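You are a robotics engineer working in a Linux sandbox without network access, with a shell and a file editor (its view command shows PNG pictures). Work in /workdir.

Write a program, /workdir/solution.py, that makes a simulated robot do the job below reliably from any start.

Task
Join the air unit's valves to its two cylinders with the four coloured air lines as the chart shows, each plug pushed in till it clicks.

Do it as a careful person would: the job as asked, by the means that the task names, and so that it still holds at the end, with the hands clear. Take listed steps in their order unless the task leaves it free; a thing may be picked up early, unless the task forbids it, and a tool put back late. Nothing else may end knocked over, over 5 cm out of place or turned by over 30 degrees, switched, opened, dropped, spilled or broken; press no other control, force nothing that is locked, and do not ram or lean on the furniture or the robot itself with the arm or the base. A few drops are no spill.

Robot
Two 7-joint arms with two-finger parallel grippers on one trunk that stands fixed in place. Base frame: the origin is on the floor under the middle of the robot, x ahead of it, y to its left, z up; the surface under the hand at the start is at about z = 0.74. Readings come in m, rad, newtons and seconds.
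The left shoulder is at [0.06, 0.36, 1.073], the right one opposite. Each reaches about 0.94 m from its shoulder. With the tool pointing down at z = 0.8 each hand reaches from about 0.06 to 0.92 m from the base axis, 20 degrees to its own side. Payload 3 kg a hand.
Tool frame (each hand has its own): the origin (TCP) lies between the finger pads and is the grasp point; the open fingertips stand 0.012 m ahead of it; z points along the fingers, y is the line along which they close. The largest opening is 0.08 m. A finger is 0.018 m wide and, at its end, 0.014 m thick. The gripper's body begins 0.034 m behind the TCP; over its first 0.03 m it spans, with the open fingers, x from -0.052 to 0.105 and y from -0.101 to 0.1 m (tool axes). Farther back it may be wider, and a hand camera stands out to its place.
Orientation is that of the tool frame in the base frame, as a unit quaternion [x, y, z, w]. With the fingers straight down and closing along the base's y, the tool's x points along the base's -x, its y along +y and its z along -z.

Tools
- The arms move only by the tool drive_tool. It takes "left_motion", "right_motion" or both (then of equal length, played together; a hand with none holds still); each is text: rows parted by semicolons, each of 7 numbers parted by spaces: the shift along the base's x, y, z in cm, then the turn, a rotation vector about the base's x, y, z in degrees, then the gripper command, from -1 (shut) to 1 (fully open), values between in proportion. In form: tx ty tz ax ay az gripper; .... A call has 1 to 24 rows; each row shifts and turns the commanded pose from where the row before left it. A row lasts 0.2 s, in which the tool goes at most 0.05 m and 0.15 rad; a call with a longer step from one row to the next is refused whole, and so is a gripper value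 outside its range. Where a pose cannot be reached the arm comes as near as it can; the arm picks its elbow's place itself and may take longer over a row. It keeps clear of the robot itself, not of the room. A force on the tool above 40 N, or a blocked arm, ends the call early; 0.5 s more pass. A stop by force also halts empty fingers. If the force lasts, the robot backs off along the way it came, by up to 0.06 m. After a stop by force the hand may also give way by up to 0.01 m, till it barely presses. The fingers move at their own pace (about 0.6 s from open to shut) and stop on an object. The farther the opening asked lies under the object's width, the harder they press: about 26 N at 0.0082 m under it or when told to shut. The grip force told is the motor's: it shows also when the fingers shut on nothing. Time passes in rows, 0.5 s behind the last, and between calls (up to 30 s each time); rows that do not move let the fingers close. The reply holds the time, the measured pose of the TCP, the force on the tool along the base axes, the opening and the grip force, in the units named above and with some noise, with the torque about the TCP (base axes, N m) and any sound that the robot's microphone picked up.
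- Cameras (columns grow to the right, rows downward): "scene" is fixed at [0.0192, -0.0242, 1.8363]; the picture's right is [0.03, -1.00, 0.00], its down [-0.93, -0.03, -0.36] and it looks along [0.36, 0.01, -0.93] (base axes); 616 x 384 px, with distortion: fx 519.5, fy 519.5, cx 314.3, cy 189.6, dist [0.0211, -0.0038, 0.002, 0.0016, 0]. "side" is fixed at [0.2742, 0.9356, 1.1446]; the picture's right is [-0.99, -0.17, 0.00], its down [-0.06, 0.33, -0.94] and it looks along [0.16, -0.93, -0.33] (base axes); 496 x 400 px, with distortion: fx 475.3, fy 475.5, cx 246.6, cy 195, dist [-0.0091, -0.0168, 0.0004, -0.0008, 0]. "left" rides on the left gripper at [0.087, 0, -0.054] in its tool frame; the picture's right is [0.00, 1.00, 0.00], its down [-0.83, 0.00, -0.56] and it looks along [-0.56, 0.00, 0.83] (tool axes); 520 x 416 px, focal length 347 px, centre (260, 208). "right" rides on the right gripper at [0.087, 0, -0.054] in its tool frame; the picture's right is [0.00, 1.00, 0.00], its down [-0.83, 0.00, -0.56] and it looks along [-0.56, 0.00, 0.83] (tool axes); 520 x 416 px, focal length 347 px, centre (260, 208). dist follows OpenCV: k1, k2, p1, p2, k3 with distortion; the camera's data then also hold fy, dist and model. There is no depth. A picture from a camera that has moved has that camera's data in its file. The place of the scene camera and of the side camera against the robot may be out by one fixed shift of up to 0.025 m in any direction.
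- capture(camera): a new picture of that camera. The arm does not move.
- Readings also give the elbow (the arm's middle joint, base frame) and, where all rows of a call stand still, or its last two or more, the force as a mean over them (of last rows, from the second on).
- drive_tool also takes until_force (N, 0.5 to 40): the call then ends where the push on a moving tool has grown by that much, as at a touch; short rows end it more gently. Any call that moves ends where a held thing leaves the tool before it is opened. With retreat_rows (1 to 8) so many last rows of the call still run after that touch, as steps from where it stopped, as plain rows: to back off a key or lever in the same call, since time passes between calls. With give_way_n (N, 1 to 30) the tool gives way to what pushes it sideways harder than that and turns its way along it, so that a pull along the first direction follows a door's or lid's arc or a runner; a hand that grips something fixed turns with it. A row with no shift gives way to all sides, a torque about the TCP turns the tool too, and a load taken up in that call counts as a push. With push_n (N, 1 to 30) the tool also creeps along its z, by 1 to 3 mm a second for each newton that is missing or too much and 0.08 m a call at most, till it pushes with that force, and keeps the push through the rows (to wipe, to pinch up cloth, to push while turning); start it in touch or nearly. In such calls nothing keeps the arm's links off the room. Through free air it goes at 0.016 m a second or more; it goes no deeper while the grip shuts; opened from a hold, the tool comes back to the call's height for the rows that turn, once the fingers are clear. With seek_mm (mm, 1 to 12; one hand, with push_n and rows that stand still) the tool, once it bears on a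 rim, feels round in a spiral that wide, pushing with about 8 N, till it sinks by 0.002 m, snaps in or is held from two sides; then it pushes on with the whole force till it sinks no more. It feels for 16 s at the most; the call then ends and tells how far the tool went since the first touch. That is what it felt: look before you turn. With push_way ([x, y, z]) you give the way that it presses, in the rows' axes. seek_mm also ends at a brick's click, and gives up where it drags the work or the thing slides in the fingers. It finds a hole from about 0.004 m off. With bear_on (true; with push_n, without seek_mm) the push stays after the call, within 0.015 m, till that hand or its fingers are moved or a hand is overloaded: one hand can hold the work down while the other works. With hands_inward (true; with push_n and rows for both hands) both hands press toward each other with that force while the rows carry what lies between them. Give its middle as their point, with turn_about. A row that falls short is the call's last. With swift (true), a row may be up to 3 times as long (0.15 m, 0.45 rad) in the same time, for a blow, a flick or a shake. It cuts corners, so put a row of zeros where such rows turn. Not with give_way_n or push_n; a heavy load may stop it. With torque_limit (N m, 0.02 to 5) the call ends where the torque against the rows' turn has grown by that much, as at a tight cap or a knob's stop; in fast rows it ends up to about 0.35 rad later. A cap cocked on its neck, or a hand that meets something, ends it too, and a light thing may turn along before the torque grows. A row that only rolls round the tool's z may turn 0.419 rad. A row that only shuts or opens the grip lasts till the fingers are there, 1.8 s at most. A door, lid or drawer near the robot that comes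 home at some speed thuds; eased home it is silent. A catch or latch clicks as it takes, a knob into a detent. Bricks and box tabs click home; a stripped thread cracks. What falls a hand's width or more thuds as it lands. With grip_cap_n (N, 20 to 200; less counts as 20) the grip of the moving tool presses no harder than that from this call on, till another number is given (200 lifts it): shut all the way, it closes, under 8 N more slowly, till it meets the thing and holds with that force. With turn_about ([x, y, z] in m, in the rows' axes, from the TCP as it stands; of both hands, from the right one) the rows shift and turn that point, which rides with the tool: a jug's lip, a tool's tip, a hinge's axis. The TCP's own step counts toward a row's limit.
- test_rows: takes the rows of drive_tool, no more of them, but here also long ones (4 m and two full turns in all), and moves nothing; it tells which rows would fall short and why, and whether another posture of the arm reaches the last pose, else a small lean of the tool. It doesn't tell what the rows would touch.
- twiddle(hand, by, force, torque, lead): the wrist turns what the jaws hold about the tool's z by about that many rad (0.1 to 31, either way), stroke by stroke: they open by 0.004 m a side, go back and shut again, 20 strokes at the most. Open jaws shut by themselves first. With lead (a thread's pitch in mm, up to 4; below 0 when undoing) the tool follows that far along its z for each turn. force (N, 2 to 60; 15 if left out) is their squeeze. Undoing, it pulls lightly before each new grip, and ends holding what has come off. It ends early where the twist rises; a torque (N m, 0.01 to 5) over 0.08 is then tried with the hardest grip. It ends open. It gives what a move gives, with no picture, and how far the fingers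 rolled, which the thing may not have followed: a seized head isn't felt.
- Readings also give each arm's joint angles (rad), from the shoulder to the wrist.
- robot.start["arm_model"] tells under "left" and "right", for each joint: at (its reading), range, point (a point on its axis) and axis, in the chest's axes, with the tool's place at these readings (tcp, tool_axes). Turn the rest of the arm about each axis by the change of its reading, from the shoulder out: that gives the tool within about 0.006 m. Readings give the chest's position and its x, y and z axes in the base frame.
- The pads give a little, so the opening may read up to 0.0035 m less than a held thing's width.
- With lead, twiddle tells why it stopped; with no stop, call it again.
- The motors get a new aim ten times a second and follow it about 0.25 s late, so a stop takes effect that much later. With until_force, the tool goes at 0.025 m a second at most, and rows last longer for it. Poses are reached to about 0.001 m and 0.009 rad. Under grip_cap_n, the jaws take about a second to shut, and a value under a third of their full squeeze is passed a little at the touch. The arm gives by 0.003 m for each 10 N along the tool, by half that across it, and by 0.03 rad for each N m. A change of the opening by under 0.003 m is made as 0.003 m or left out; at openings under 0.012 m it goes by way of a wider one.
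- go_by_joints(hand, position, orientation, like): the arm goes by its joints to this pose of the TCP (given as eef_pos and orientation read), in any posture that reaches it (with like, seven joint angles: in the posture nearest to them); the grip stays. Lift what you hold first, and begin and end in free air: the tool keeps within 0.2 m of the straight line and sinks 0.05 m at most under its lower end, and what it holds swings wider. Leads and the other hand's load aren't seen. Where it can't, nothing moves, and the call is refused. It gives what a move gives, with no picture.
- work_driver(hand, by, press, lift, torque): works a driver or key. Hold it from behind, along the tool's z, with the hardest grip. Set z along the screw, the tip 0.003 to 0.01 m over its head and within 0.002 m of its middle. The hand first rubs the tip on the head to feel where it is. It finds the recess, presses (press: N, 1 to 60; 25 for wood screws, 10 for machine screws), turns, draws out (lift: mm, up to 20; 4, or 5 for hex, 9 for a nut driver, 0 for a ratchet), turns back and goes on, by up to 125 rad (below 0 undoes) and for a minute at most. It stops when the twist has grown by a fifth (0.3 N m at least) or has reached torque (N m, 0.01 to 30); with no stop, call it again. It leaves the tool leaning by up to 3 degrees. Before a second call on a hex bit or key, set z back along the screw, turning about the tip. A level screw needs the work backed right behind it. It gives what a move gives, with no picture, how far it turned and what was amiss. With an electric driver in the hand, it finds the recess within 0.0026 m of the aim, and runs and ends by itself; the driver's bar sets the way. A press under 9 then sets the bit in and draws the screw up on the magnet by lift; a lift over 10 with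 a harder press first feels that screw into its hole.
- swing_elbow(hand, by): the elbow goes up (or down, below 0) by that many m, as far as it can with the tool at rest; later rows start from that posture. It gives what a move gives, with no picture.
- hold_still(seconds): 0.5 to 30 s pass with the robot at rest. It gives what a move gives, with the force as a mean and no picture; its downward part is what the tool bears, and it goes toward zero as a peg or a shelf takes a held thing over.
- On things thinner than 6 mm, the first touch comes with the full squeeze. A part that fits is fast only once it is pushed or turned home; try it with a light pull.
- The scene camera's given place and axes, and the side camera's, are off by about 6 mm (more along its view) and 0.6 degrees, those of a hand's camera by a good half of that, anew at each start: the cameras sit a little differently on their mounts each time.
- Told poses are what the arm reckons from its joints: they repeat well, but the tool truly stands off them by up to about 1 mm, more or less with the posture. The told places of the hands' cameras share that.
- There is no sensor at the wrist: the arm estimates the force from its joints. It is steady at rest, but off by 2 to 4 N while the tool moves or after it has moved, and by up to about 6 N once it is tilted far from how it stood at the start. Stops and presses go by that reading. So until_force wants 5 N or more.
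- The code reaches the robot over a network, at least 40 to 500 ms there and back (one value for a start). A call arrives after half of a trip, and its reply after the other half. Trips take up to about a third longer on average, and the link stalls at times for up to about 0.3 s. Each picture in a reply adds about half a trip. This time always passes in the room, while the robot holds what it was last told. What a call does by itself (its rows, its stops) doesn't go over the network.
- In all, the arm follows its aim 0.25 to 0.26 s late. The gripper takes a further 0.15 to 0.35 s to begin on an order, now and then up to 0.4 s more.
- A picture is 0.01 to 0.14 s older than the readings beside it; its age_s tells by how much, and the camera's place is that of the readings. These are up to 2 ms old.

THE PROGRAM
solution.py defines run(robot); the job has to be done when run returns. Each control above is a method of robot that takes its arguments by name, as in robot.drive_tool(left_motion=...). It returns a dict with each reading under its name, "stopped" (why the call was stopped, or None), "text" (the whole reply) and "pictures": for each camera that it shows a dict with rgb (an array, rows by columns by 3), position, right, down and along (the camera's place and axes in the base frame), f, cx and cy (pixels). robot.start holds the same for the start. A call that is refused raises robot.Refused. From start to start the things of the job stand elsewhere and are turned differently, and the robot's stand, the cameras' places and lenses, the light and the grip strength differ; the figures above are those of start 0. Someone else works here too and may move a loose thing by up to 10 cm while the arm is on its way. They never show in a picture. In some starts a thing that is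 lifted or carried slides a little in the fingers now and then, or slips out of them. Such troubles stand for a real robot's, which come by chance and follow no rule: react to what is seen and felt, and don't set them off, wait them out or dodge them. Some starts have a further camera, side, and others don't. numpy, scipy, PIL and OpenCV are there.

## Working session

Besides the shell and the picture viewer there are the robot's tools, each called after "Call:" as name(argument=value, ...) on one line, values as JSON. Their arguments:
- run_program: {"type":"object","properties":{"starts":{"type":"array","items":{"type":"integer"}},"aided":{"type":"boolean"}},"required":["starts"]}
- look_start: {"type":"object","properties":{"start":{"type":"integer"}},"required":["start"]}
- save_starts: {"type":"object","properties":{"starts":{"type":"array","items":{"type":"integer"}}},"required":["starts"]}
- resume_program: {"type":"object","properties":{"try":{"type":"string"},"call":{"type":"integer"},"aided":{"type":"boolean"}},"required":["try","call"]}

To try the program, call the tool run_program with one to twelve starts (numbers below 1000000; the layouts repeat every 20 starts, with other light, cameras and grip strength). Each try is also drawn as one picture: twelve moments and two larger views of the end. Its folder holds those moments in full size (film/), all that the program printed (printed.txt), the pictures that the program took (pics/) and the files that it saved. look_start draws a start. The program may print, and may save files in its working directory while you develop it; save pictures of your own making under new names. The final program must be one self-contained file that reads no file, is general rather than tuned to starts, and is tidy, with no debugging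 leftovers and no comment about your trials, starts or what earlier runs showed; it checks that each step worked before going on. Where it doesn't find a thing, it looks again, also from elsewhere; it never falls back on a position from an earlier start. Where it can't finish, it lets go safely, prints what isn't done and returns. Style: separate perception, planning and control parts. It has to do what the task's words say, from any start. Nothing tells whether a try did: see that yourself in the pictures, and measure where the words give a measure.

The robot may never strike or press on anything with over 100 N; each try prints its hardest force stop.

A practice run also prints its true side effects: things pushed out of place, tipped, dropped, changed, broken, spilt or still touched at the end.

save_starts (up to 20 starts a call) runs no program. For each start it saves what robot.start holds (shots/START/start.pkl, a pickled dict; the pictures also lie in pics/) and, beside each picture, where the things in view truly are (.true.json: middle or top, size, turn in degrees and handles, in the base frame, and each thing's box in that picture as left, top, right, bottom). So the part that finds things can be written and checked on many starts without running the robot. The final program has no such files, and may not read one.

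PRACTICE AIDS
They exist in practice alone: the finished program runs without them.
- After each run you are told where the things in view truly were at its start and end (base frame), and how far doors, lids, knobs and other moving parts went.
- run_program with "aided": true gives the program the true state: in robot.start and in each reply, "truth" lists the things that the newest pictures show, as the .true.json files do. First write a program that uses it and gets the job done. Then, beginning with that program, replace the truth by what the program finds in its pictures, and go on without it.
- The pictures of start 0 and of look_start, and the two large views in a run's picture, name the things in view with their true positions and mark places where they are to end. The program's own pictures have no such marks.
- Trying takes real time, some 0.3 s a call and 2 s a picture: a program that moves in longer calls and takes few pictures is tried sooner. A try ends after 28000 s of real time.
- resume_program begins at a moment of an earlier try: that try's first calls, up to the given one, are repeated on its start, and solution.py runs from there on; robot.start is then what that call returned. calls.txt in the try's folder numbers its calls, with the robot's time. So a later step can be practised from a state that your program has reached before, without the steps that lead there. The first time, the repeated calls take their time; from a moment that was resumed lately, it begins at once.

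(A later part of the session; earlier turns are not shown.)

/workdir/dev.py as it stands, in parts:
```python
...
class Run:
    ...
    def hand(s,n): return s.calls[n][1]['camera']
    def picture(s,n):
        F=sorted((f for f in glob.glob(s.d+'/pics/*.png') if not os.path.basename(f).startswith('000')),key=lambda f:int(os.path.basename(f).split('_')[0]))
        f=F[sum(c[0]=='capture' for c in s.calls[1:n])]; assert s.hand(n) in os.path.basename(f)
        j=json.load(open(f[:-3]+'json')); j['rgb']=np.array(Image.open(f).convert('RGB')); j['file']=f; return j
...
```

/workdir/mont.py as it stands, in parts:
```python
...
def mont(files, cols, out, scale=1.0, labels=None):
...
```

```bash
cd /workdir; cat src/1_see.py
```

```text
# ======================================================================================
# Perception
# ======================================================================================

def white_balanced(rgb):
    """The picture scaled so that its prevailing colour, that of the grey table, is neutral."""
    image = rgb.astype(np.float32) + 4
    pixels = image[::4, ::4].reshape(-1, 3)
    pixels = pixels[(pixels.max(1) < 245) & (pixels.min(1) > 45)]
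    if len(pixels) < 200:
        return image / 255
    shares = pixels / pixels.mean(1, keepdims=True)
    off = np.abs(shares - np.median(shares, axis=0)).max(1)
    cast = np.median(shares[off <= max(0.08, np.median(off))], axis=0)
    return image / cast / 255


def sample(image, pixels):
    return map_coordinates(image, [pixels[..., 1], pixels[..., 0]], order=1, mode="nearest")


def ramp(value, low, high):
    return np.clip((value - low) / (high - low), 0, 1)


class View:
    """A picture of a hand's camera. mount_error: that camera's true shift in tool axes, and its roll."""

    def __init__(self, picture, tool, opening, mount_error):
        self.tool, self.opening = tool, opening
        self.position = np.array(picture["position"]) + tool.axes @ mount_error[:3]
        roll = Rotation.from_euler("z", mount_error[3]).as_matrix()
        self.axes = roll @ np.array([picture["right"], picture["down"], picture["along"]])
        self.focal, self.middle = picture["f"], np.array([picture["cx"], picture["cy"]], float)
        self.rgb = white_balanced(picture["rgb"])
        self.grey = self.rgb.mean(2)
        self.hsv = cv2.cvtColor(self.rgb, cv2.COLOR_RGB2HSV)
        self.clear = self._not_fingers()
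        self._tints = {}

    def project(self, points):
        seen = (np.asarray(points) - self.position) @ self.axes.T
        return self.middle + self.focal * seen[..., :2] / np.maximum(seen[..., 2:], 1e-3)

    def rays(self, pixels):
        flat = (np.asarray(pixels, float) - self.middle) / self.focal
        return flat @ self.axes[:2] + self.axes[2]

    def at_height(self, pixels, height):
        rays = self.rays(pixels)
        return self.position + rays * (height - self.position[2]) / np.minimum(rays[..., 2:], -1e-3)

    def shows(self, points):
        return sample(self.clear, self.project(points)) > 0.99

    def pixels_per_metre(self, point):
        return self.focal / max((point - self.position) @ self.axes[2], 1e-3)

    def tint(self, colour):
        """How surely each pixel has that colour, from 0 to 1."""
        if colour not in self._tints:
            hue, saturation, value = cv2.split(self.hsv)
            off = np.abs((hue - HUES[colour] + 180) % 360 - 180)
            width = {"red": 18, "yellow": 13, "green": 35, "blue": 22}[colour]
            tint = ramp(off, width + 4, width - 4) * ramp(saturation, 0.25, 0.55) * ramp(value, 0.07, 0.13)
            self._tints[colour] = tint.astype(np.float32)
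        return self._tints[colour]

    def colour_strength(self, colour):
        """How strongly each pixel leans toward that colour; unlike the tint, this still shows under a sheen."""
        pure = cv2.cvtColor(np.float32([[[HUES[colour], 1, 1]]]), cv2.COLOR_HSV2RGB)[0, 0]
        pure -= pure.mean()
        return np.sqrt(np.maximum(self.rgb @ pure / (pure @ pure) / (self.grey + 0.3), 0)).astype(np.float32)

    def _not_fingers(self):
        clear = np.zeros(self.grey.shape, np.float32)
        clear[1:-1, 1:-1] = 1
        tip = grid([-0.0095, 0.0095], [0.0, 0.016], [-0.006, 0.0125])
        link = np.vstack([grid([-0.0105, 0.0105], [0.007, 0.018], [-0.005]),
                          grid([-0.012, 0.012], [0.016, 0.032], [-0.034])])
        for side in (-1, 1):
            for part in (tip, link):
                corners = self.tool.to_base((part + [0, self.opening / 2, 0]) * [1, side, 1])
                cv2.fillConvexPoly(clear, cv2.convexHull(np.rint(self.project(corners)).astype(np.int32)), 0)
        return clear


def blobs(mask):
    """Middles and areas of the patches of a mask."""
    _, _, stats, middles = cv2.connectedComponentsWithStats(mask.astype(np.uint8))
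    return middles[1:], stats[1:, cv2.CC_STAT_AREA]


# ---- The hand camera's own place ------------------------------------------------------

def pad_outline(opening):
    """Points on the edges of both dark finger pads in tool axes, each with a point just outside."""
    edges_mm = (((8.55, 2.0, 10.3), (8.55, 8.0, 10.3), (0, 0, 1), 8),
                ((8.55, 9.5, 10.0), (8.55, 9.6, -3.0), (0, 1, 0), 12),
                ((6.5, 7.9, -5.6), (-7.0, 7.9, -5.6), (0, 1, 0), 10),
                ((-8.55, 1.5, -5.1), (-8.55, 7.0, -5.1), (-1, 0, 0), 6))
    rows = [(point, np.subtract(end, start), outward)
            for start, end, outward, count in edges_mm for point in np.linspace(start, end, count)]
    points, along, outward = (np.array(column) / 1000 for column in zip(*rows))
    points += [0, opening / 2, 0]
    return tuple(np.vstack([part, part * [1, -1, 1]]) for part in (points, along, outward))


def pad_edges(view):
    """The pads' outline in the base frame, and its outward normals in the picture."""
    local, along, outward = pad_outline(view.opening)
    points = view.tool.to_base(local)
    told = view.project(points)
    normals = (view.project(view.tool.to_base(local + 0.01 * along)) - told)[:, ::-1] * [1, -1]
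    normals /= np.linalg.norm(normals, axis=1, keepdims=True)
    sides = np.sign(((view.project(view.tool.to_base(local + outward)) - told) * normals).sum(1))
    return points, normals * sides[:, None]


def find_mount_error(views):
    """A hand camera's shift and roll off its told place, from the pads in uncorrected views, or None."""
    outlines = [(view, *pad_edges(view)) for view in views]

    def seen(view, points, error):
        pixels = view.project(points - (error[..., :3] @ view.tool.axes.T)[..., None, :])
        return pixels + error[..., None, 3:] * (pixels - view.middle)[..., ::-1] * [-1, 1]

    def contrast(image, pixels, across):
        return sample(image, pixels + across) - sample(image, pixels - across)

    sideways = np.arange(-0.012, 0.0121, 0.0007)
    shifts = grid(sideways, sideways, np.arange(-0.02, 0.0201, 0.002)) @ views[0].axes @ views[0].tool.axes
    errors = np.pad(shifts, ((0, 0), (0, 1)))
    scores = 0
    for view, points, normals in outlines:
        soft = cv2.GaussianBlur(np.sqrt(view.grey), (0, 0), 1.8)
        scores = scores + np.clip(contrast(soft, seen(view, points, errors), normals), -0.06, 0.06).mean(1)
    error = errors[np.argmax(scores)]
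    for reach in (5.0, 2.0):
        edges = []
        for view, points, normals in outlines:
            trials = seen(view, points, error) + np.linspace(-reach, reach, 41)[:, None, None] * normals
            steps = contrast(cv2.GaussianBlur(view.grey, (0, 0), 0.7), trials, 0.6 * normals)
            pixels = trials[steps.argmax(0), np.arange(len(points))]
            found = (steps.max(0) > 0.016) & (pixels[:, 1] < len(view.grey) - 3)
            edges.append((view, points[found], normals[found], pixels[found]))
        if sum(len(edge[1]) for edge in edges) < 20 * len(views):
            return None
        fit = least_squares(lambda e: np.concatenate([((seen(view, points, e) - pixels) * normals).sum(1)
                                                      for view, points, normals, pixels in edges]),
                            error, loss="soft_l1", f_scale=0.5, x_scale=1e-3)
        error = fit.x
    return error if np.median(np.abs(fit.fun)) < 1.3 else None


# ---- The air unit ---------------------------------------------------------------------

def match_row(points, offsets, tolerance):
    """Lays a row of marks with these leftward offsets on points in a plane.

    Returns (score, middle, heading, index of the nearest point per mark) of the best fit, or None.
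    """
    best = None
    gaps = offsets[:, None] - offsets[None, :]
    for left, right in grid(np.arange(len(points)), np.arange(len(points))):
        step = points[left] - points[right]
        length = np.linalg.norm(step)
        if step[1] <= 0.7 * length:
            continue
        for a, b in np.argwhere((np.abs(gaps - length) < tolerance) & (gaps > 0.04)):
            middle = (points[left] + points[right] - (offsets[a] + offsets[b]) * step / length) / 2
            misses = np.linalg.norm((middle + np.outer(offsets, step / length))[:, None] - points, axis=2)
            score = np.clip(1 - (misses.min(1) / tolerance) ** 2, 0, 1).sum()
            if best is None or score > best[0]:
                best = (score, middle, np.arctan2(-step[0], step[1]), misses.argmin(1))
    return best


def port_rings(view):
    """Pixels of the blue patches that have a port ring's size and lie beside brass."""
    middles, areas = blobs(view.tint("blue") * view.clear > 0.4)
    brass = maximum_filter(view.tint("yellow"), 13)
    scales = np.array([view.pixels_per_metre(p) for p in view.at_height(middles, NOMINAL_TABLE + PORT_HEIGHT)])
    areas = areas / np.maximum(scales, 1) ** 2
    return middles[(areas > 15e-6) & (areas < 300e-6) & (sample(brass, middles) > 0.3)]


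def find_unit(views):
    """The unit's rough place from its row of blue port rings, or None."""
    rings = [port_rings(view) for view in views]
    best = None
    for table in NOMINAL_TABLE + np.arange(-0.08, 0.081, 0.004):
        points = np.vstack([view.at_height(pixels, table + PORT_HEIGHT + 0.002) for view, pixels in zip(views, rings)])
        match = match_row(points[:, :2], PORT_OFFSETS, 0.006)
        if match and (best is None or match[0] > best[0]):
            best = (*match[:3], table)
    if best is None or best[0] < 5.2:
        return None
    _, middle, heading, table = best
    return Unit(upright_pose([*middle, table], heading))


def find_port_hole(view, unit, index, reach):
    """The pixel of an empty port's hole, sought within reach of where the unit has it, or None."""
    step, half = 0.00025, 26
    port = unit.port(index)
    span = np.arange(-half - round(reach / step), half + round(reach / step) + 1) * step
    face = port + span[None, :, None] * unit.frame.axes[:, 1] + span[:, None, None] * UP
    pixels = view.project(face)
    patch = np.dstack([sample(np.ascontiguousarray(view.rgb[..., c]), pixels) for c in range(3)])
    radius = np.hypot(*np.meshgrid(*[np.arange(-half, half + 1) * step] * 2))
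    shades = np.array([[0.16, 0.16, 0.17], [0.45, 0.46, 0.5], [0.1, 0.3, 0.55]], np.float32)
    model = shades[np.digitize(radius, [0.0031, 0.0039])]
    sight = (port - view.position) / np.linalg.norm(port - view.position)
    blur = 0.9 / view.pixels_per_metre(port) / step
    model = cv2.GaussianBlur(model, (0, 0), blur, sigmaY=blur / max(np.hypot(*sight[:2]), 0.3))
    scores = cv2.matchTemplate(patch, model, cv2.TM_CCOEFF_NORMED, mask=(radius <= 0.0062).astype(np.float32))
    scores = np.where(np.abs(scores) <= 1, scores, 0)
    row, column = np.unravel_index(scores.argmax(), scores.shape)
    ring = pixels[row:row + 2 * half + 1, column:column + 2 * half + 1][(radius > 0.0048) & (radius < 0.006)]
    if scores.max() < 0.6 or sample(view.clear, ring).min() < 0.99 or sample(view.tint("blue"), ring).mean() < 0.5:
        return None
    return pixels[row + half, column + half]


def refine_unit(unit, views, reach):
    """Fits the unit to the port holes in close views. Returns it with the ports that agree."""
    holes = [(view, index, find_port_hole(view, unit, index, reach))
             for view in views for index in range(len(PORT_OFFSETS)) if view.shows([unit.port(index)])[0]]
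    holes = [hole for hole in holes if hole[2] is not None]

    def moved(change):
        return Unit(upright_pose(unit.frame.position + change[:3], unit.heading + change[3]))

    def misses(change):
        placed = moved(change)
        return np.ravel([view.project(placed.port(index)) - pixel for view, index, pixel in holes])

    if not holes:
        return unit, []
    spread = np.array([1, 1, 1, 5]) * reach / 2
    fit = least_squares(lambda change: np.r_[misses(change), 0.5 * change / spread], np.zeros(4),
                        loss="soft_l1", x_scale=spread)
    errors = np.linalg.norm(misses(fit.x).reshape(-1, 2), axis=1)
    return moved(fit.x), [index for (_, index, _), error in zip(holes, errors) if error < 2.5]


# ---- The chart ------------------------------------------------------------------------

def read_chart(view, table):
    """The chart's place and its four connections, from the colours of its port dots, or None."""
    points, colours = [], []
    for colour in HUES:
        depth = cv2.distanceTransform((view.tint(colour) * view.clear > 0.3).astype(np.uint8), cv2.DIST_L2, 5)
        depth = cv2.GaussianBlur(depth, (0, 0), 1.0)
        for pixel in blobs((depth == maximum_filter(depth, 13)) & (depth > 1.8))[0]:
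            point = view.at_height(pixel, table + CHART_DOT_HEIGHT)
            if 0.0032 < sample(depth, pixel[None])[0] / view.pixels_per_metre(point) < 0.008:
                points.append(point[:2])
                colours.append(colour)
    match = match_row(np.reshape(points, (-1, 2)), CHART_DOTS, 0.007)
    if match is None or match[0] < 7.05:
        return None
    _, middle, heading, dots = match
    lines = {}
    for colour in HUES:
        ports = [port for port, dot in enumerate(dots) if colours[dot] == colour]
        if len(ports) != 2 or (ports[0] in VALVE_PORTS) == (ports[1] in VALVE_PORTS):
            return None
        lines[colour] = tuple(sorted(ports, key=lambda port: port not in VALVE_PORTS))
    return Chart(upright_pose([*middle, table], heading), lines)


# ---- The plugs ------------------------------------------------------------------------

def plug_frame(plug):
    side = direction(plug.heading + np.pi / 2)
    return Pose(plug.centre, np.column_stack([plug.axis, side, np.cross(plug.axis, side)]))


def plug_part_points(part):
    angles = np.linspace(0, 2 * np.pi, 20, endpoint=False)
    return np.array([[x, radius * np.cos(a), radius * np.sin(a)] for x, radius in part for a in angles])


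class PlugPicture:
    """The piece of a view around a plug, against which drawings of that plug are compared."""
    ZOOM = 3
    TUBE = ((-0.023, TUBE_RADIUS), (PLUG_TAIL, TUBE_RADIUS))
    PARTS = [(plug_part_points(part), (part[0][0] + part[-1][0]) / 2, coloured)
             for part, coloured in ((TUBE, 1), (PLUG_SLEEVE, 0), (PLUG_BODY, 1), (PLUG_NUT, 0))]

    def __init__(self, view, plug):
        self.view = view
        self.scale = min(1.0, 1600 / view.pixels_per_metre(plug.centre))
        self.size = int(0.064 * view.pixels_per_metre(plug.centre) * self.scale)
        self.corner = view.project(plug.centre) - self.size / 2 / self.scale
        pixels = self.corner + grid(*[np.arange(self.size)] * 2).reshape(self.size, self.size, 2)[..., ::-1] / self.scale
        self.tint = sample(view.tint(plug.colour), pixels)
        self.clear = sample(view.clear, pixels)

    def drawing(self, plug):
        """How much of each pixel the plug's coloured parts would cover."""
        frame = plug_frame(plug)
        camera_along = frame.to_local(self.view.position)[0]
        canvas = np.zeros((self.size * self.ZOOM,) * 2, np.uint8)
        for points, _, coloured in sorted(self.PARTS, key=lambda part: -abs(part[1] - camera_along)):
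            pixels = ((self.view.project(frame.to_base(points)) - self.corner) * self.scale + 0.5) * self.ZOOM - 0.5
            hull = cv2.convexHull(np.rint(np.clip(pixels, -1e4, 1e4) * 16).astype(np.int32))
            cv2.fillConvexPoly(canvas, hull, 255 * coloured, cv2.LINE_AA, 4)
        return cv2.resize(canvas, (self.size,) * 2, interpolation=cv2.INTER_AREA).astype(np.float32) / 255

    def likeness(self, plug):
        """Overlap of drawing and picture near the plug: 1 where they are the same, 0 where they don't meet."""
        drawn = self.drawing(plug)
        near = np.minimum(4 * cv2.blur(drawn, (self.size // 14 * 2 + 1,) * 2), 1) * self.clear
        return (np.minimum(drawn, self.tint) * near).sum() / ((np.maximum(drawn, self.tint) * near).sum() + 1)


def fit_plug(plug, picture, freedoms):
    """The plug moved to where it best matches the picture, and its likeness there.

    Each freedom is a typical step: the shift of the centre, then the change of heading and of pitch.
    """
    freedoms = np.array(freedoms)

    def moved(amounts):
        change = amounts @ freedoms
        return Plug(plug.colour, plug.centre + change[:3], wrapped(plug.heading + change[3]), plug.pitch + change[4])

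    def unlikeness(amounts):
        return -picture.likeness(moved(amounts))

    amounts = np.zeros(len(freedoms))
    for size in (1.0, -0.4):
        simplex = amounts + size * np.vstack([np.zeros(len(freedoms)), np.eye(len(freedoms))])
        fit = minimize(unlikeness, amounts, method="Nelder-Mead",
                       options={"initial_simplex": simplex, "xatol": 0.05, "fatol": 1e-3})
        amounts = fit.x
    return moved(amounts), -fit.fun


def tail_evidence(view, plug):
    """How clearly a black sleeve and then a thin tube follow behind the plug's body, from 0 to 1."""
    frame = plug_frame(plug)
    sleeve = view.project(frame.to_base(grid(np.linspace(-0.017, -0.011, 7), [-0.001, 0, 0.001], [0.001])))
    body = view.project(frame.to_base(grid([-0.005, 0, 0.005], [-0.002, 0.002], [0.004])))
    value = np.ascontiguousarray(view.hsv[..., 2])
    dark = ramp(np.percentile(sample(value, sleeve), 15) / max(np.median(sample(value, body)), 0.05), 0.9, 0.6)
    behind = view.project(frame.to_base(grid(np.linspace(-0.036, -0.02, 5), np.linspace(-0.01, 0.01, 21), [0.0])))
    tube = ramp(sample(view.tint(plug.colour), behind).reshape(5, -1).max(1), 0.1, 0.5).mean()
    return (dark + tube) / 2


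def hidden_by_chart(view, chart, point):
    outline = view.project(chart.frame.to_base(CHART_SHEET)).astype(np.float32)
    behind = (chart.frame.to_local(point) - CHART_SHEET[0])[0] > 0
    return behind and cv2.pointPolygonTest(outline, tuple(map(float, view.project(point))), False) >= 0


def find_plugs(view, colour, height, chart):
    """The plugs of that colour whose axes lie at about that height, the likeliest first."""
    depth = cv2.distanceTransform((view.tint(colour) * view.clear > 0.5).astype(np.uint8), cv2.DIST_L2, 5)
    depth = cv2.GaussianBlur(depth, (0, 0), 1.0)
    lying_flat = [[0.002, 0, 0, 0, 0], [0, 0.002, 0, 0, 0], [0, 0, 0, 0.2, 0]]
    found = []
    for pixel in blobs((depth == maximum_filter(depth, 7)) & (depth > 2.0))[0]:
        centre = view.at_height(pixel, height)
        radius = sample(depth, pixel[None])[0] / view.pixels_per_metre(centre)
        if not 0.004 < radius < 0.011 or np.linalg.norm(centre - view.position) > 0.8:
            continue
        if hidden_by_chart(view, chart, centre) or any(np.linalg.norm(centre - p.centre) < 0.009 for _, p in found):
            continue
        guesses = [Plug(colour, centre, heading) for heading in np.linspace(-np.pi, np.pi, 24, endpoint=False)]
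        picture = PlugPicture(view, guesses[0])
        guess = max(guesses, key=lambda g: picture.likeness(g) + 0.15 * tail_evidence(view, g))
        if picture.likeness(guess) < 0.45:
            continue
        fits = [fit_plug(g, picture, lying_flat) for g in (guess, replace(guess, heading=guess.heading + np.pi))]
        plug, likeness = max(fits, key=lambda fit: fit[1] + 0.3 * tail_evidence(view, fit[0]))
        evidence = tail_evidence(view, plug)
        whole = view.shows(plug.centre + np.outer([-0.02, 0.012], plug.axis)).all()
        if whole and likeness > 0.65 and evidence > 0.6:
            found.append((likeness + 0.3 * evidence, plug))
    return [plug for _, plug in sorted(found, key=lambda item: -item[0])]


def find_held_plug(view, expected):
    """The plug between the fingers, as it has slid or tipped along the pads; None if it isn't there.

    It is placed by the edges where tube, sleeve, body and nut meet along its top. A slide along the
    line of sight hardly shows, so only the slide across it is sought.
    """
    forward, side = direction(expected.heading), direction(expected.heading + np.pi / 2)
    across = np.cross(side, expected.centre - view.position)
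    shifts, pitches = grid(np.arange(-0.007, 0.0071, 0.0001), np.radians(np.arange(-20, 32, 0.5))).T
    centres = expected.centre + np.outer(shifts, across / np.linalg.norm(across))
    axes = np.outer(np.cos(pitches), forward) + np.outer(np.sin(pitches), UP)
    strength = cv2.blur(view.colour_strength(expected.colour), (5, 1))
    steps = []
    for along, radius, sign in ((PLUG_TAIL, TUBE_RADIUS, -1), (*PLUG_SLEEVE[-1], 1), (*PLUG_BODY[-1], -1)):
        pixels = view.project(centres + along * axes + radius * np.cross(axes, side))
        steps.append(sum(sign * weight * (sample(strength, pixels + [0, rows]) - sample(strength, pixels - [0, rows]))
                         for rows, weight in ((1.0, 1.0), (2.5, 0.3))))
    steps = np.maximum(steps, 0)
    best = np.sqrt(steps).sum(0).argmax()
    return Plug(expected.colour, centres[best], expected.heading, pitches[best]) if steps[:, best].min() > 0.1 else None


def plug_in_port(unit, port, colour, gap=0.0):
    forward = direction(unit.heading)
    return Plug(colour, unit.port(port) - (PLUG_SHOULDER + gap) * forward, unit.heading)


def find_port_gap(view, unit, port, colour):
    """How far the plug of that colour in that port stands out from fully home; None if none is seen there."""
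    home = plug_in_port(unit, port, colour)
    if not view.shows([home.centre])[0]:
        return None
    picture = PlugPicture(view, home)
    guess = max((plug_in_port(unit, port, colour, gap) for gap in np.arange(0, 0.0121, 0.003)), key=picture.likeness)
    freedoms = [[*0.002 * direction(unit.heading + turn), 0, 0] for turn in (0, np.pi / 2)]
    plug, likeness = fit_plug(guess, picture, freedoms)
    along, across, _ = plug_frame(home).to_local(plug.centre)
    return -along if likeness > 0.55 and abs(across) < 0.005 and -0.014 < along < 0.006 else None


# ---- The tubes ------------------------------------------------------------------------

def trace_tube(view, plug, table):
    """Follows the tube from a plug. Returns points along it and how far it has turned to the left."""
    step, bends = TRACE_STEP, np.radians(np.arange(-40, 41, 4))
    turns, tint = grid(bends, bends[::2]), view.tint(plug.colour) * view.clear
    point, heading = plug.centre + PLUG_TAIL * plug.axis, plug.heading + np.pi
    points = [point]
    while len(points) * step < TUBE_LENGTH:
        headings = heading + turns[:, :1] + turns[:, 1:] * np.repeat([0, 1, 2], 2)
        ahead = point + np.cumsum(step / 2 * np.stack([np.cos(headings), np.sin(headings), 0 * headings], -1), axis=1)
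        ahead[..., 2] = max(table + TUBE_RADIUS, point[2] - 0.003)
        tints = sample(tint, view.project(ahead)).mean(1)
        best = np.argmax(tints - 0.25 * turns[:, 0] ** 2 - 0.15 * np.diff(turns)[:, 0] ** 2)
        if tints[best] < 0.1:
            break
        point, heading = ahead[best, 1], headings[best, 1]
        points.append(point)
    return np.array(points), heading - plug.heading - np.pi


def lies_under(view, colour, points, other_colour, other_points):
    """Whether the other line is seen on top where the two cross."""
    own, other = (np.linspace(p[:-1], p[1:], 5, endpoint=False).reshape(-1, 3) for p in (points, other_points))
    if not len(own) or not len(other):
        return False
    crossing = view.project(own[np.linalg.norm(own[:, None, :2] - other[:, :2], axis=2).min(1) < 0.0025])
    lead = sample(view.tint(other_colour), crossing) - sample(view.tint(colour), crossing)
    return len(lead) > 0 and lead.max() > 0.3 and lead.mean() > 0


def litter(view, points, plug=None, colours=tuple(HUES)):
    """The share of these points of the table where a line of those colours lies, apart from that plug."""
    counted = view.clear.copy()
    if plug:
        body = view.project(plug_frame(plug).to_base(1.2 * plug_part_points(PLUG_BODY)))
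        cv2.fillConvexPoly(counted, cv2.convexHull(np.rint(body).astype(np.int32)), 0)
    pixels = view.project(points)
    tints = np.max([sample(view.tint(colour), pixels) for colour in colours], axis=0)
    return float(np.mean(tints * sample(counted, pixels)))


def find_loose_ends(views, colour, unit, chart, filled_ports):
    """The ends of that line which lie on the table, each from the view that shows it best."""
    height, sightings = unit.table + PLUG_RADIUS, []
    seated = [plug_in_port(unit, port, colour).centre for port in filled_ports.intersection(chart.lines[colour])]
    for view in views:
        for plug in find_plugs(view, colour, height, chart):
            on_table = unit.frame.to_local(plug.centre)[0] > -TABLE_DEPTH
            if on_table and all(np.linalg.norm(plug.centre - view.at_height(view.project(centre), height)) > 0.015
                                and np.linalg.norm(plug.centre - centre) < TUBE_LENGTH + 0.05 for centre in seated):
                sightings.append((view, plug))
    distinct = []
    for view, plug in sorted(sightings, key=lambda s: np.linalg.norm(s[1].centre - s[0].position)):
        if all(view is seen_in or np.linalg.norm(plug.centre - other.centre) > 0.013 for seen_in, other in distinct):
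            distinct.append((view, plug))
    ends = []
    for view, plug in distinct:
        tube, turn = trace_tube(view, plug, unit.table)
        offsets = [plug_frame(plug).to_local(other.centre)[1] for _, other in distinct if other is not plug]
        curl = -turn / np.pi if len(tube) >= 30 or not offsets else offsets[0] / 0.03
        ends.append(LooseEnd(plug, view, tube, float(np.clip(curl, -1, 1))))
    return ends



def find_tube_spots(views, colour, unit, chart, filled_ports, ends):
    """Places where that line's tube lies on the table, followed from its loose ends and from its seated plug."""
    traces = [(end.view, end.tube, True) for end in ends]
    for port in filled_ports.intersection(chart.lines[colour]):
        seated = plug_in_port(unit, port, colour)
        traces.append(max(((view, trace_tube(view, seated, unit.table)[0], False) for view in views),
                          key=lambda trace: len(trace[1])))
    spots = []
    for view, points, from_loose_end in traces:
        for index in range(3, len(points) - 1, 2):
            x, _, z = unit.frame.to_local(points[index])
            way = (points[index + 1] - points[index - 1]) * (-1 if from_loose_end else 1)
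            rest = (index * TRACE_STEP if from_loose_end else TUBE_LENGTH - index * TRACE_STEP) - PLUG_TAIL
            if x > 0.012 - TABLE_DEPTH and z < 2 * TUBE_RADIUS:
                spots.append(TubeSpot(colour, points[index], np.arctan2(way[1], way[0]), rest, view))
    return spots
```

```bash
cd /workdir; ls; ls runs 2>/dev/null | tail -30; cat dev.py; cat rep.py; cat tr.py; cat t19.py; cat mont.py
```

```text
__pycache__
base.py
build.sh
dev.py
exp1.py
exp2.py
exp3.py
exp4.py
exp5.py
expA.py
expB.py
fing.py
geo.py
lay.py
m1.py
mont.py
padfit.py
pics
rep.py
runs
shots
show.py
solution.py
src
st1.py
start0
t1.py
t10.py
t11.py
t12.py
t13.py
t14.py
t15.py
t16.py
t17.py
t18.py
t19.py
t2.py
t20.py
t21.py
t3.py
t4.py
t5.py
t6.py
t7.py
t8.py
t9.py
tr.py
v
008_start38
008_start39
009_start41
009_start47
009_start49
009_start50
009_start51
009_start57
010_start0
010_start23
011_start0
011_start11
011_start12
011_start18
011_start24
011_start26
011_start27
011_start5
012_start5
013_start5
014_start12
014_start24
014_start5
014_start62
014_start63
014_start67
014_start69
014_start70
014_start74
014_start75
import glob,pickle,numpy as np
src=''.join(open(f).read() for f in sorted(glob.glob('/workdir/src/[0-3]_*.py')))
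exec(compile(src,'src','exec'))
def tool_of(l,h): return Pose(np.array(l[h+'_eef_pos']),Rotation.from_quat(l[h+'_orientation']).as_matrix())
def mkview(p,l,h,e=np.zeros(4)): return View(p,tool_of(l,h),l[h+'_opening'],e)
def survey(s):
    L=pickle.load(open(f'/workdir/runs/007_start{s}/log.pkl','rb'))
    E={}
    for h in HANDS: E[h]=find_mount_error([mkview(r['pictures'][h],l,h) for n,hh,r,l in L if n in('start','B') and hh in (h,None)])
    return E,{(n,h):(mkview(r['pictures'][h],l,h,E[h]),r['truth']) for n,h,r,l in L[1:]}
import json,re,os
from PIL import Image
class Run:
    def __init__(s,d):
        s.d=d if os.path.isdir(d) else sorted(glob.glob('/workdir/runs/'+d+'*'))[0]
        s.L=pickle.load(open(s.d+'/log.pkl','rb')); s.calls=[None]+s.L['calls']; s.log=open(s.d+'/log.txt').read().splitlines()
        s.unit=Unit(upright_pose(*s.L['unit'])); c=s.L['chart']; s.chart=c and Chart(upright_pose(c[0],c[1]),c[2])
    def reading(s,n):
        while s.calls[n][0]=='capture' or 'left_eef_pos' not in s.calls[n][2]: n-=1
        return s.calls[n][2]
    def hand(s,n): return s.calls[n][1]['camera']
    def picture(s,n):
        F=sorted((f for f in glob.glob(s.d+'/pics/*.png') if not os.path.basename(f).startswith('000')),key=lambda f:int(os.path.basename(f).split('_')[0]))
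        f=F[sum(c[0]=='capture' for c in s.calls[1:n])]; assert s.hand(n) in os.path.basename(f)
        j=json.load(open(f[:-3]+'json')); j['rgb']=np.array(Image.open(f).convert('RGB')); j['file']=f; return j
    def view(s,n): h=s.hand(n); return mkview(s.picture(n),s.reading(n),h,s.L['mount'][h])
    def marks(s,tag): return [(int(m.group(1)),m.group(2)) for l in s.log for m in [re.match(r'\[(\d+)\] '+tag+r'(.*)',l)] if m]
    def true_plugs(s,n):
        out=[]
        for t in s.calls[n][2].get('truth',[]):
            if 'tube plug' in t['name']:
                h=np.radians(t['yaw']+90); p=np.radians(t['tilt']-90); out.append(Plug(t['name'].split()[0],np.array(t['centre'])-0.0065*direction(h,p),h,p))
        return out
def outline(im,view,plug,col,z=1):
    f=plug_frame(plug)
    for part in (PLUG_SLEEVE,PLUG_BODY,PLUG_NUT):
        cv2.polylines(im,[cv2.convexHull(np.rint(view.project(f.to_base(plug_part_points(part)))*z).astype(np.int32))],True,col,1)
"""rep.py RUN: short report per start."""
import sys,glob,re,json,pickle,numpy as np
for d in sorted(glob.glob('runs/%03d_*'%int(sys.argv[1])),key=lambda d:int(d.split('start')[1])):
    L=open(d+'/log.txt').read().splitlines(); s=int(d.split('start')[1])
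    c=lambda k:sum(k in l for l in L)
    gaps=[float(x) for l in L if '] gap' in l for x in re.findall(r'-?\d+\.\d*',l)]
    print(f"== {s} (layout {s%20}) grasps {c('] grasp')} snaps {c('heard: snap')} push30 {c('pushed 30')} surveys {c('] ends')}/{c('] moves')} gaps {min(gaps,default=0)}..{max(gaps,default=0)} unseen {sum(l.endswith('[]') and '] gap' in l for l in L)}")
    for l in L:
        if 'PRINT' in l or 'STOP' in l or ('heard' in l and 'snap' not in l): print('   ',l[:170])
from dev import *
import sys
np.set_printoptions(precision=3,suppress=True,linewidth=200)
R=Run(sys.argv[1]); a,b=int(sys.argv[2]),int(sys.argv[3]); h=sys.argv[4]; c=sys.argv[5] if len(sys.argv)>5 else None
F=R.unit.frame
for n in range(a,min(b+1,len(R.calls))):
    k,arg,o=R.calls[n]
    if k=='capture': continue
    t=tool_of(o,h); rows=len(arg.get(h+'_motion','').split(';'))
    s=f"{n} r{rows} {'U' if 'until_force' in arg else 'P' if 'push_n' in arg else ' '} tcp {F.to_local(t.position)} h{round(np.degrees(t.heading))} o{o[h+'_opening']}"
    if c=='j': s+=f" j {o[h+'_joint angles']} "+' | '.join(l[:150] for l in o['text'].splitlines() if ('short' in l or 'reach' in l or 'limit' in l))
    elif c: s+=' '+' '.join(f"{F.to_local(p.centre)} h{round(np.degrees(wrapped(p.heading)))} p{round(np.degrees(p.pitch))}" for p in R.true_plugs(n) if p.colour==c)
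    print(s)
"""Hang and landing of the free plug for each first insertion."""
from dev import *
import sys
np.set_printoptions(precision=3,suppress=True,linewidth=220)
for d in [x for a in sys.argv[1:] for x in sorted(glob.glob('runs/'+a+'*'))]:
    R=Run(d); F=R.unit.frame
    for n,t in R.marks('grasp'):
        c=t.split()[0]; h=R.hand(n)
        # find the calls at hang height after this grasp
        m=n+1; seq=[]
        while m<len(R.calls) and R.calls[m][0]!='capture': 
            if R.calls[m][0]=='drive_tool': seq.append(m)
            m+=1
        hang=[k for k in seq if F.to_local(tool_of(R.calls[k][2],h).position)[2]>0.35]
        if not hang or m>=len(R.calls): continue
        def free(k):
            tp=tool_of(R.calls[k][2],h).position
            P=sorted((p for p in R.true_plugs(k) if p.colour==c),key=lambda p:-np.linalg.norm(p.centre-tp))
            return (P[0] if len(P) and np.linalg.norm(P[0].centre-tp)>0.02 else None),F.to_local(tp)
        k=hang[-1]; p,tp=free(k)
        s=f"{d[5:]:14} x{F.position[0]:.2f} {c:6} {h:5} hang {(F.to_local(p.centre)-tp) if p else None} "
        if k+1 in seq:
            p,tp=free(k+1); s+=f"| low y{tp[1]:.3f} free {(F.to_local(p.centre)-[0,tp[1],0]) if p else None} h{round(np.degrees(wrapped(p.heading-F.heading))) if p else ''} dt {R.calls[k+1][2]['time']-R.calls[k][2]['time']:.1f}"
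            e=next((q for q,_ in R.marks('gap') if q>k),None)
            if e:
                for q in range(e,e+4):
                    if q<len(R.calls) and R.calls[q][0]=='drive_tool' or q==e:
                        P=[p for p in R.true_plugs(q) if p.colour==c and F.to_local(p.centre)[2]<0.03]
                        if P: s+=f" | end {F.to_local(P[0].centre)-[0,tp[1],0]} h{round(np.degrees(wrapped(P[0].heading-F.heading)))}"; break
        print(s)
import cv2, numpy as np, sys
def mont(files, cols, out, scale=1.0, labels=None):
    ims=[cv2.imread(f) if isinstance(f,str) else f for f in files]
    ims=[i for i in ims if i is not None]
    h=max(i.shape[0] for i in ims); w=max(i.shape[1] for i in ims)
    rows=(len(ims)+cols-1)//cols
    M=np.zeros((rows*h,cols*w,3),np.uint8)
    for k,i in enumerate(ims):
        r,c=divmod(k,cols); M[r*h:r*h+i.shape[0],c*w:c*w+i.shape[1]]=i
        if labels: cv2.putText(M,str(labels[k]),(c*w+4,r*h+18),0,0.6,(0,255,255),2)
    if scale!=1: M=cv2.resize(M,None,fx=scale,fy=scale,interpolation=cv2.INTER_CUBIC if scale>1 else cv2.INTER_AREA)
    cv2.imwrite(out,M)
```

```bash
cd /workdir; ls runs/014_start69 runs/014_start69/film; python3 rep.py 14; cat runs/014_start69/log.txt | sed -n 1,200p | cut -c1-220
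```

```text
runs/014_start69:
calls.txt
film
film.png
log.pkl
log.txt
pics
printed.txt
solution.py

runs/014_start69/film:
00_0s.png
01_20s.png
02_50s.png
03_70s.png
04_95s.png
05_119s.png
06_163s.png
07_198s.png
08_237s.png
09_280s.png
10_358s.png
11_412s.png
== 5 (layout 5) grasps 9 snaps 8 push30 6 surveys 9/9 gaps -0.0..1.8 unseen 1
    [25] PRINT Setback: the green plug has slid between the fingers
    [212] PRINT All four lines are joined as the chart shows.
== 12 (layout 12) grasps 8 snaps 8 push30 2 surveys 8/8 gaps -2.8..2.5 unseen 1
    [177] PRINT All four lines are joined as the chart shows.
== 24 (layout 4) grasps 8 snaps 8 push30 4 surveys 8/8 gaps -0.4..2.2 unseen 1
    [192] PRINT All four lines are joined as the chart shows.
== 62 (layout 2) grasps 8 snaps 8 push30 4 surveys 20/9 gaps -0.0..2.1 unseen 1
    [197]     heard: thud
    [197]     STOP stopped in row 8 (right hand): the force on the tool passed its limit at 45 N (the readings are from after the stop); the commanded pose is now the measure
    [197] PRINT Setback: the left hand ended 0.005 m short (stopped in row 8 (right hand): the force on the tool passed its limit at 45 N (the readings are from after the sto
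    [233] PRINT All four lines are joined as the chart shows.
== 63 (layout 3) grasps 8 snaps 8 push30 7 surveys 8/8 gaps -0.5..2.7 unseen 2
    [194] PRINT All four lines are joined as the chart shows.
== 67 (layout 7) grasps 8 snaps 7 push30 2 surveys 25/25 gaps -0.3..2.4 unseen 1
    [60] PRINT Setback: the left hand ended 0.094 m short (no stop was told)
    [180] PRINT Setback: the hand met something on its way down to the blue line
    [192] PRINT Setback: the hand met something on its way down to the blue line
    [204] PRINT Setback: the hand met something on its way down to the blue line
    [216] PRINT Setback: the hand met something on its way down to the blue line
    [228] PRINT Setback: the hand met something on its way down to the blue line
    [240] PRINT Setback: the hand met something on its way down to the blue line
    [252] PRINT Setback: the hand met something on its way down to the blue line
    [264] PRINT Setback: the hand met something on its way down to the blue line
    [276] PRINT Setback: the hand met something on its way down to the blue line
    [288] PRINT Setback: the hand met something on its way down to the blue line
    [301] PRINT Setback: the hand met something on its way down to the blue line
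    [315] PRINT Setback: the hand met something on its way down to the blue line
    [328] PRINT Setback: the hand met something on its way down to the blue line
    [340] PRINT Setback: the hand met something on its way down to the blue line
    [356] PRINT Setback: the hand met something on its way down to the blue line
    [367] PRINT Not done: the blue plug is not in 1A
== 69 (layout 9) grasps 9 snaps 9 push30 2 surveys 9/9 gaps -1.2..2.4 unseen 2
    [138]     STOP stopped in row 3 (left hand): the force on the tool passed its limit at 54 N (the readings are from after the stop); the commanded pose is now the measured
    [138] PRINT Setback: the left hand ended 0.255 m short (stopped in row 3 (left hand): the force on the tool passed its limit at 54 N (the readings are from after the stop
    [140]     STOP stopped in row 2 (left hand): the force on the tool passed its limit at 47 N (the readings are from after the stop); the commanded pose is now the measured
    [141]     heard: pop
    [145] PRINT The plug has come out of CLAMP OUT
    [209] PRINT All four lines are joined as the chart shows.
== 70 (layout 10) grasps 8 snaps 8 push30 5 surveys 8/8 gaps -0.4..1.0 unseen 2
    [198] PRINT All four lines are joined as the chart shows.
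== 74 (layout 14) grasps 9 snaps 8 push30 2 surveys 9/9 gaps -0.2..1.9 unseen 1
    [166] PRINT Setback: the hand met something on its way down to the red line
    [202] PRINT All four lines are joined as the chart shows.
== 75 (layout 15) grasps 9 snaps 8 push30 1 surveys 9/9 gaps 0.3..2.3 unseen 1
    [164] PRINT Setback: the red plug has slid between the fingers
    [197] PRINT All four lines are joined as the chart shows.
[8] unit [ 0.4922 -0.0598  0.736 ] -> [ 0.4918 -0.0599  0.7392] -0.25 [0, 1, 2, 3, 4, 5, 6, 7]
[10] chart [ 0.239 -0.035  0.   ] -5 {'red': (3, 0), 'yellow': (4, 7), 'green': (5, 6), 'blue': (2, 1)}
[13] ends {'red': [(0.16, 0.344, 12), (0.151, 0.388, 11)], 'yellow': [(-0.011, 0.311, -16), (0.002, 0.353, -16)], 'green': [(-0.037, -0.381, 17), (-0.025, -0.423, 15)], 'blue': [(0.089, -0.317, 20), (0.103, -0.358, 19)]}
[13] moves [('blue', 'right', False, 2, 4.1), ('green', 'right', False, 6, 4.4), ('green', 'right', False, 5, 4.7), ('blue', 'right', False, 1, 5.0)]
[15] grasp blue moved [ 6.8 -1.2] skew 0 lean 6 open 0.026 cost 0.0 clear 0.0131
[18] down False [-0.1 -0.2  0.3]
[25] held (array([-0.4,  0. , -0.5]), -1.5)
[27] touch [-9.4 -0.1  0.2] 0 True
[28]     heard: snap
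[28] pushed 22 [ 0.  -0.2  0.6] 1
[32] gap 2 [0.9]
[35] ends {'red': [(0.16, 0.345, 11), (0.152, 0.388, 11)], 'yellow': [(-0.011, 0.311, -17), (0.001, 0.353, -17)], 'green': [(-0.035, -0.383, 16), (-0.026, -0.423, 15)], 'blue': [(-0.068, 0.167, 47)]}
[35] moves [('blue', 'left', False, 1, 1.5), ('blue', 'right', False, 1, 1.7), ('green', 'right', False, 5, 3.8), ('green', 'right', False, 6, 4.4)]
[37] grasp blue moved [ 1.3 -1.2] skew -36 lean 6 open 0.042 cost 1.03 clear 0.005
[40] down False [ 0.1  0.1 -0.2]
[43] held (array([-1.2, -0. , -1.5]), -2.5)
[45] touch [-7.3 -0.1 -0.3] 0 True
[46]     heard: snap
[46] pushed 22 [-2.   0.5  0.8] 1
[50] gap 1 [1.1]
[50] gap 2 [0.2]
[53] ends {'red': [(0.16, 0.344, 11), (0.152, 0.388, 10)], 'yellow': [(-0.012, 0.311, -18), (0.001, 0.353, -16)], 'green': [(-0.035, -0.384, 17), (-0.025, -0.423, 16)]}
[53] moves [('green', 'right', False, 5, 3.8), ('red', 'left', False, 3, 4.0), ('green', 'right', False, 6, 4.4), ('red', 'left', False, 0, 4.6)]
[55] grasp green moved [ 4.9 -0.5] skew 0 lean 6 open 0.026 cost 0.0 clear 0.0572
[58] down False [ 0.2 -0.1 -0.4]
[65] held (array([-0.8, -0. , -1.1]), -2.0)
[67] touch [-10.4  -0.1  -0.5] 0 True
[68]     heard: snap
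[68] pushed 22 [ 0.5 -0.3  0.5] 1
[72] gap 2 [1.]
[72] gap 5 [0.2]
[75] ends {'red': [(0.16, 0.345, 12), (0.152, 0.388, 11)], 'yellow': [(-0.011, 0.311, -17), (0.002, 0.353, -16)], 'green': [(-0.163, -0.207, -80)]}
[75] moves [('green', 'left', False, 6, 1.2), ('green', 'right', False, 6, 1.4), ('red', 'left', False, 3, 4.0), ('red', 'left', False, 0, 7.6)]
[77] grasp green moved [ 4.3 -0.1] skew 0 lean 6 open 0.026 cost 0.0 clear 0.0549
[80] down False [0.4 0.1 0.4]
[83] held (array([-0.3,  0. , -0.5]), -0.5)
[85] touch [-6.6 -0.2  0.3] 0 True
[86]     heard: snap
[86] pushed 22 [ 0.6 -1.2  1.3] 1
[90] gap 5 [0.4]
[90] gap 6 [-0.4]
[93] ends {'red': [(0.16, 0.344, 12), (0.152, 0.388, 11)], 'yellow': [(-0.012, 0.311, -17), (0.001, 0.353, -17), (0.368, -0.51, 136)]}
[93] moves [('red', 'left', False, 3, 4.0), ('yellow', 'left', False, 4, 4.3), ('yellow', 'right', False, 4, 4.4), ('red', 'left', False, 0, 4.6)]
[95] grasp red moved [ 2.8 -2.1] skew 0 lean 6 open 0.026 cost 0.0 clear 0.0415
[98] down False [ 0.7 -0.   0.3]
[105] held (array([-0.4, -0. , -0.5]), -1.5)
[107] touch [-5.7 -0.2 -0.7] 0 True
[108]     heard: snap
[108] pushed 22 [0.3 0.2 1. ] 1
[112] gap 1 [1.4]
[112] gap 2 [0.6]
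[112] gap 3 [0.4]
[112] gap 5 [-0.1]
[115] ends {'red': [(-0.151, 0.151, 63)], 'yellow': [(-0.009, 0.313, -18), (0.009, 0.37, -5)]}
[115] moves [('red', 'left', False, 0, 1.3), ('red', 'right', False, 0, 1.7), ('yellow', 'left', False, 4, 7.4), ('yellow', 'left', False, 7, 8.0)]
[117] grasp red moved [ 1.6 -0.3] skew -12 lean 6 open 0.03 cost 0.68 clear 0.0205
[120] down False [ 0.2 -0.1  0.6]
[123] held (array([-0.8,  0. , -0.9]), -3.0)
[125] touch [-7.2 -0.8 -0.3] 0 True
[126] pushed 22 [-4.5 -1.5 -1.8] 0
[127] pushed 30 [-3.5 -0.7 -2. ] 0
[130] held (array([-0.1,  0. , -0.9]), 3.0)
[132] touch [-10.7  -0.6  -0.1] 0 True
[133]     heard: snap
[133] pushed 22 [-0.  -0.4  0.4] 1
[137] gap 0 [0.8]
[137] gap 1 [-1.2]
[138]     STOP stopped in row 3 (left hand): the force on the tool passed its limit at 54 N (the readings are from after the stop); the commanded pose is now the measured one
[138] PRINT Setback: the left hand ended 0.255 m short (stopped in row 3 (left hand): the force on the tool passed its limit at 54 N (the readings are from after the stop); the commanded pose is now the measured one)
[140]     STOP stopped in row 2 (left hand): the force on the tool passed its limit at 47 N (the readings are from after the stop); the commanded pose is now the measured one
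[141]     heard: pop
[145] gap 0 [1.6]
[145] gap 1 []
[145] PRINT The plug has come out of CLAMP OUT
[145] gap 2 [1.7]
[145] gap 3 [-0.1]
[145] gap 5 [1.6]
[145] gap 6 [0.9]
[148] ends {'yellow': [(-0.009, 0.313, -17), (0.009, 0.37, -6)], 'blue': [(-0.114, 0.121, -67)]}
[148] moves [('blue', 'left', False, 1, 1.9), ('blue', 'right', False, 1, 3.2), ('yellow', 'left', False, 4, 4.4), ('yellow', 'left', False, 7, 5.2)]
[150] grasp blue moved [ 0.7 -0.5] skew -12 lean 6 open 0.03 cost 0.92 clear 0.0086
[153] down False [-0.2 -0.6  0.3]
[156] held (array([-0.7,  0. , -1.2]), -0.5)
[158] touch [-7.3 -0.5 -0.6] 0 True
[159] pushed 22 [-4.7 -1.3  0.5] 0
[160]     heard: snap
[160] pushed 30 [ 0.6 -0.6  1. ] 1
[164] gap 0 []
[164] gap 1 [0.5]
[164] gap 2 [1.6]
[164] gap 3 [-0.3]
[167] ends {'yellow': [(-0.01, 0.313, -17), (0.008, 0.37, -5)]}
[167] moves [('yellow', 'left', False, 4, 4.4), ('yellow', 'left', False, 7, 5.2), ('yellow', 'right', False, 7, 5.2), ('yellow', 'right', False, 4, 5.3)]
[169] grasp yellow moved [ 2.8 -1.5] skew 0 lean 6 open 0.026 cost 0.0 clear 0.0271
[172] down False [ 0.   0.1 -0.4]
[179] held (array([-0.4, -0. , -0.7]), 0.0)
[181] touch [-5.3 -0.6 -0.3] 0 True
[182]     heard: snap
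[182] pushed 22 [0.5 0.2 0.8] 1
[186] gap 2 [2.4]
[186] gap 3 [0.7]
[186] gap 4 [0.5]
[186] gap 5 [-0.1]
[186] gap 6 [-0.7]
[189] ends {'yellow': [(-0.133, -0.167, -64)]}
[189] moves [('yellow', 'right', False, 7, 1.1), ('yellow', 'left', False, 7, 1.7), ('yellow', 'right', False, None, 9.9), ('yellow', 'right', True, None, 10.0)]
[191] grasp yellow moved [ 4.3 -0.6] skew 24 lean 6 open 0.035 cost 0.42 clear 0.0128
[194] down False [0.1 0.4 0.6]
[197] held (array([-0. ,  0. , -0.5]), 2.0)
[199] touch [-5.5  0.  -0.3] 0 True
[200]     heard: snap
[200] pushed 22 [0.5 0.  0.4] 1
[204] gap 6 [0.5]
[204] gap 7 [0.1]
[207] gap 0 [1.6]
[207] gap 1 [0.6]
[207] gap 2 [1.6]
[207] gap 3 [-0.2]
[207] gap 4 [1.8]
[207] gap 5 [1.7]
[207] gap 6 [1.1]
[207] gap 7 [0.5]
[209] PRINT All four lines are joined as the chart shows.
```

View /workdir/runs/014_start69/film.png

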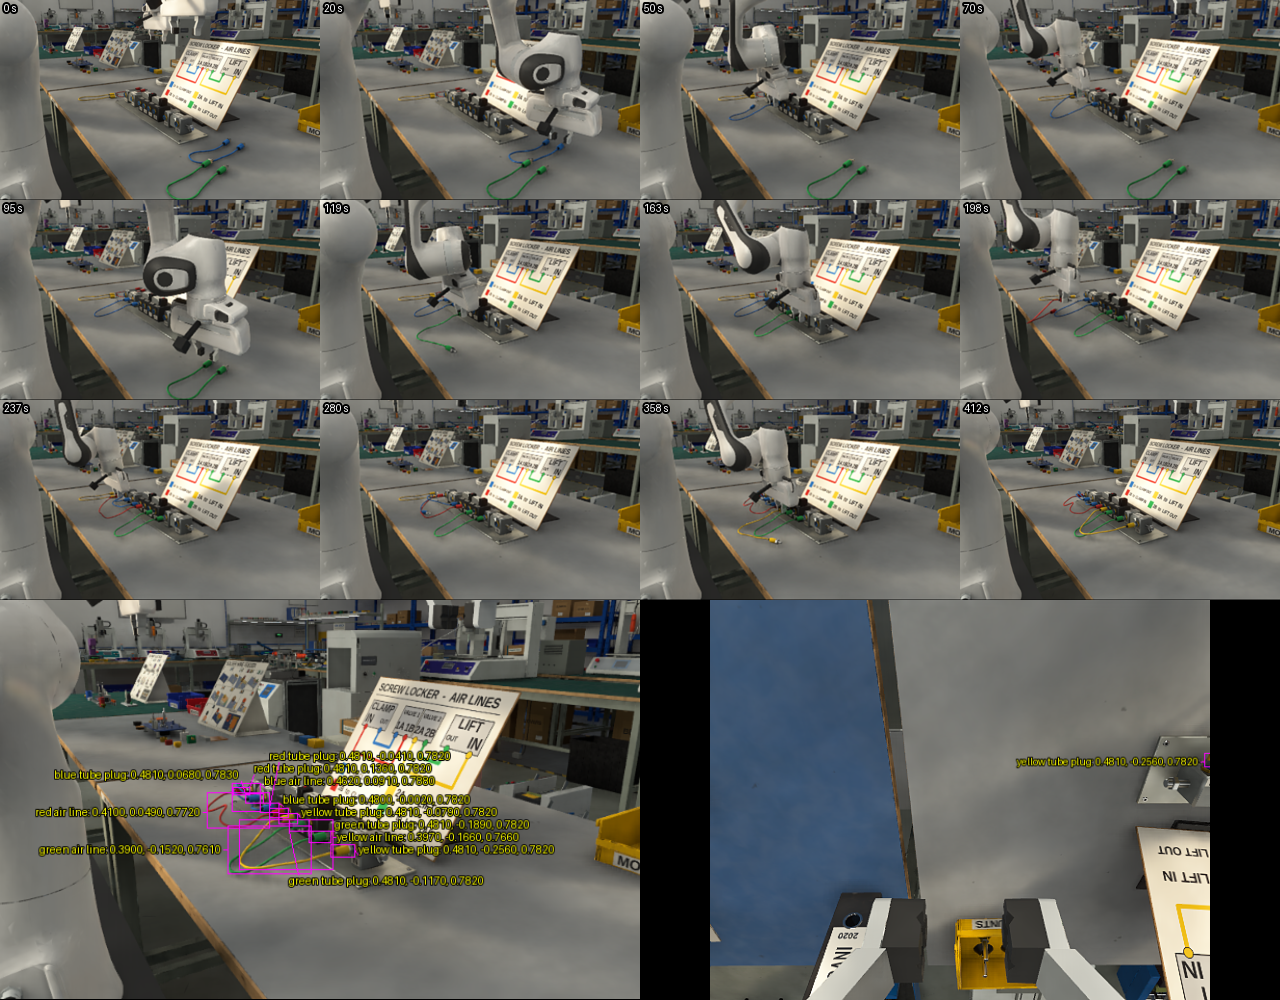

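```bash
cd /workdir; cat > /tmp/m.py <<'E'
import sys; sys.path.insert(0,'/workdir')
from dev import *
from mont import mont
R=Run(sys.argv[1]); ns=[int(a) for a in sys.argv[2].split(',')]
ims=[];L=[]
for n in ns:
    while R.calls[n][0]!='capture': n-=1
    ims.append(R.picture(n)['file']); L.append(f'{n} {R.hand(n)}')
mont(ims,int(sys.argv[3]) if len(sys.argv)>3 else 3,'/workdir/v/m.png',float(sys.argv[4]) if len(sys.argv)>4 else 1.0,L)
E
cp /tmp/m.py pm.py; python3 pm.py 014_start69 114,117,123,130,137,144 3
```

```text
(no output)
```

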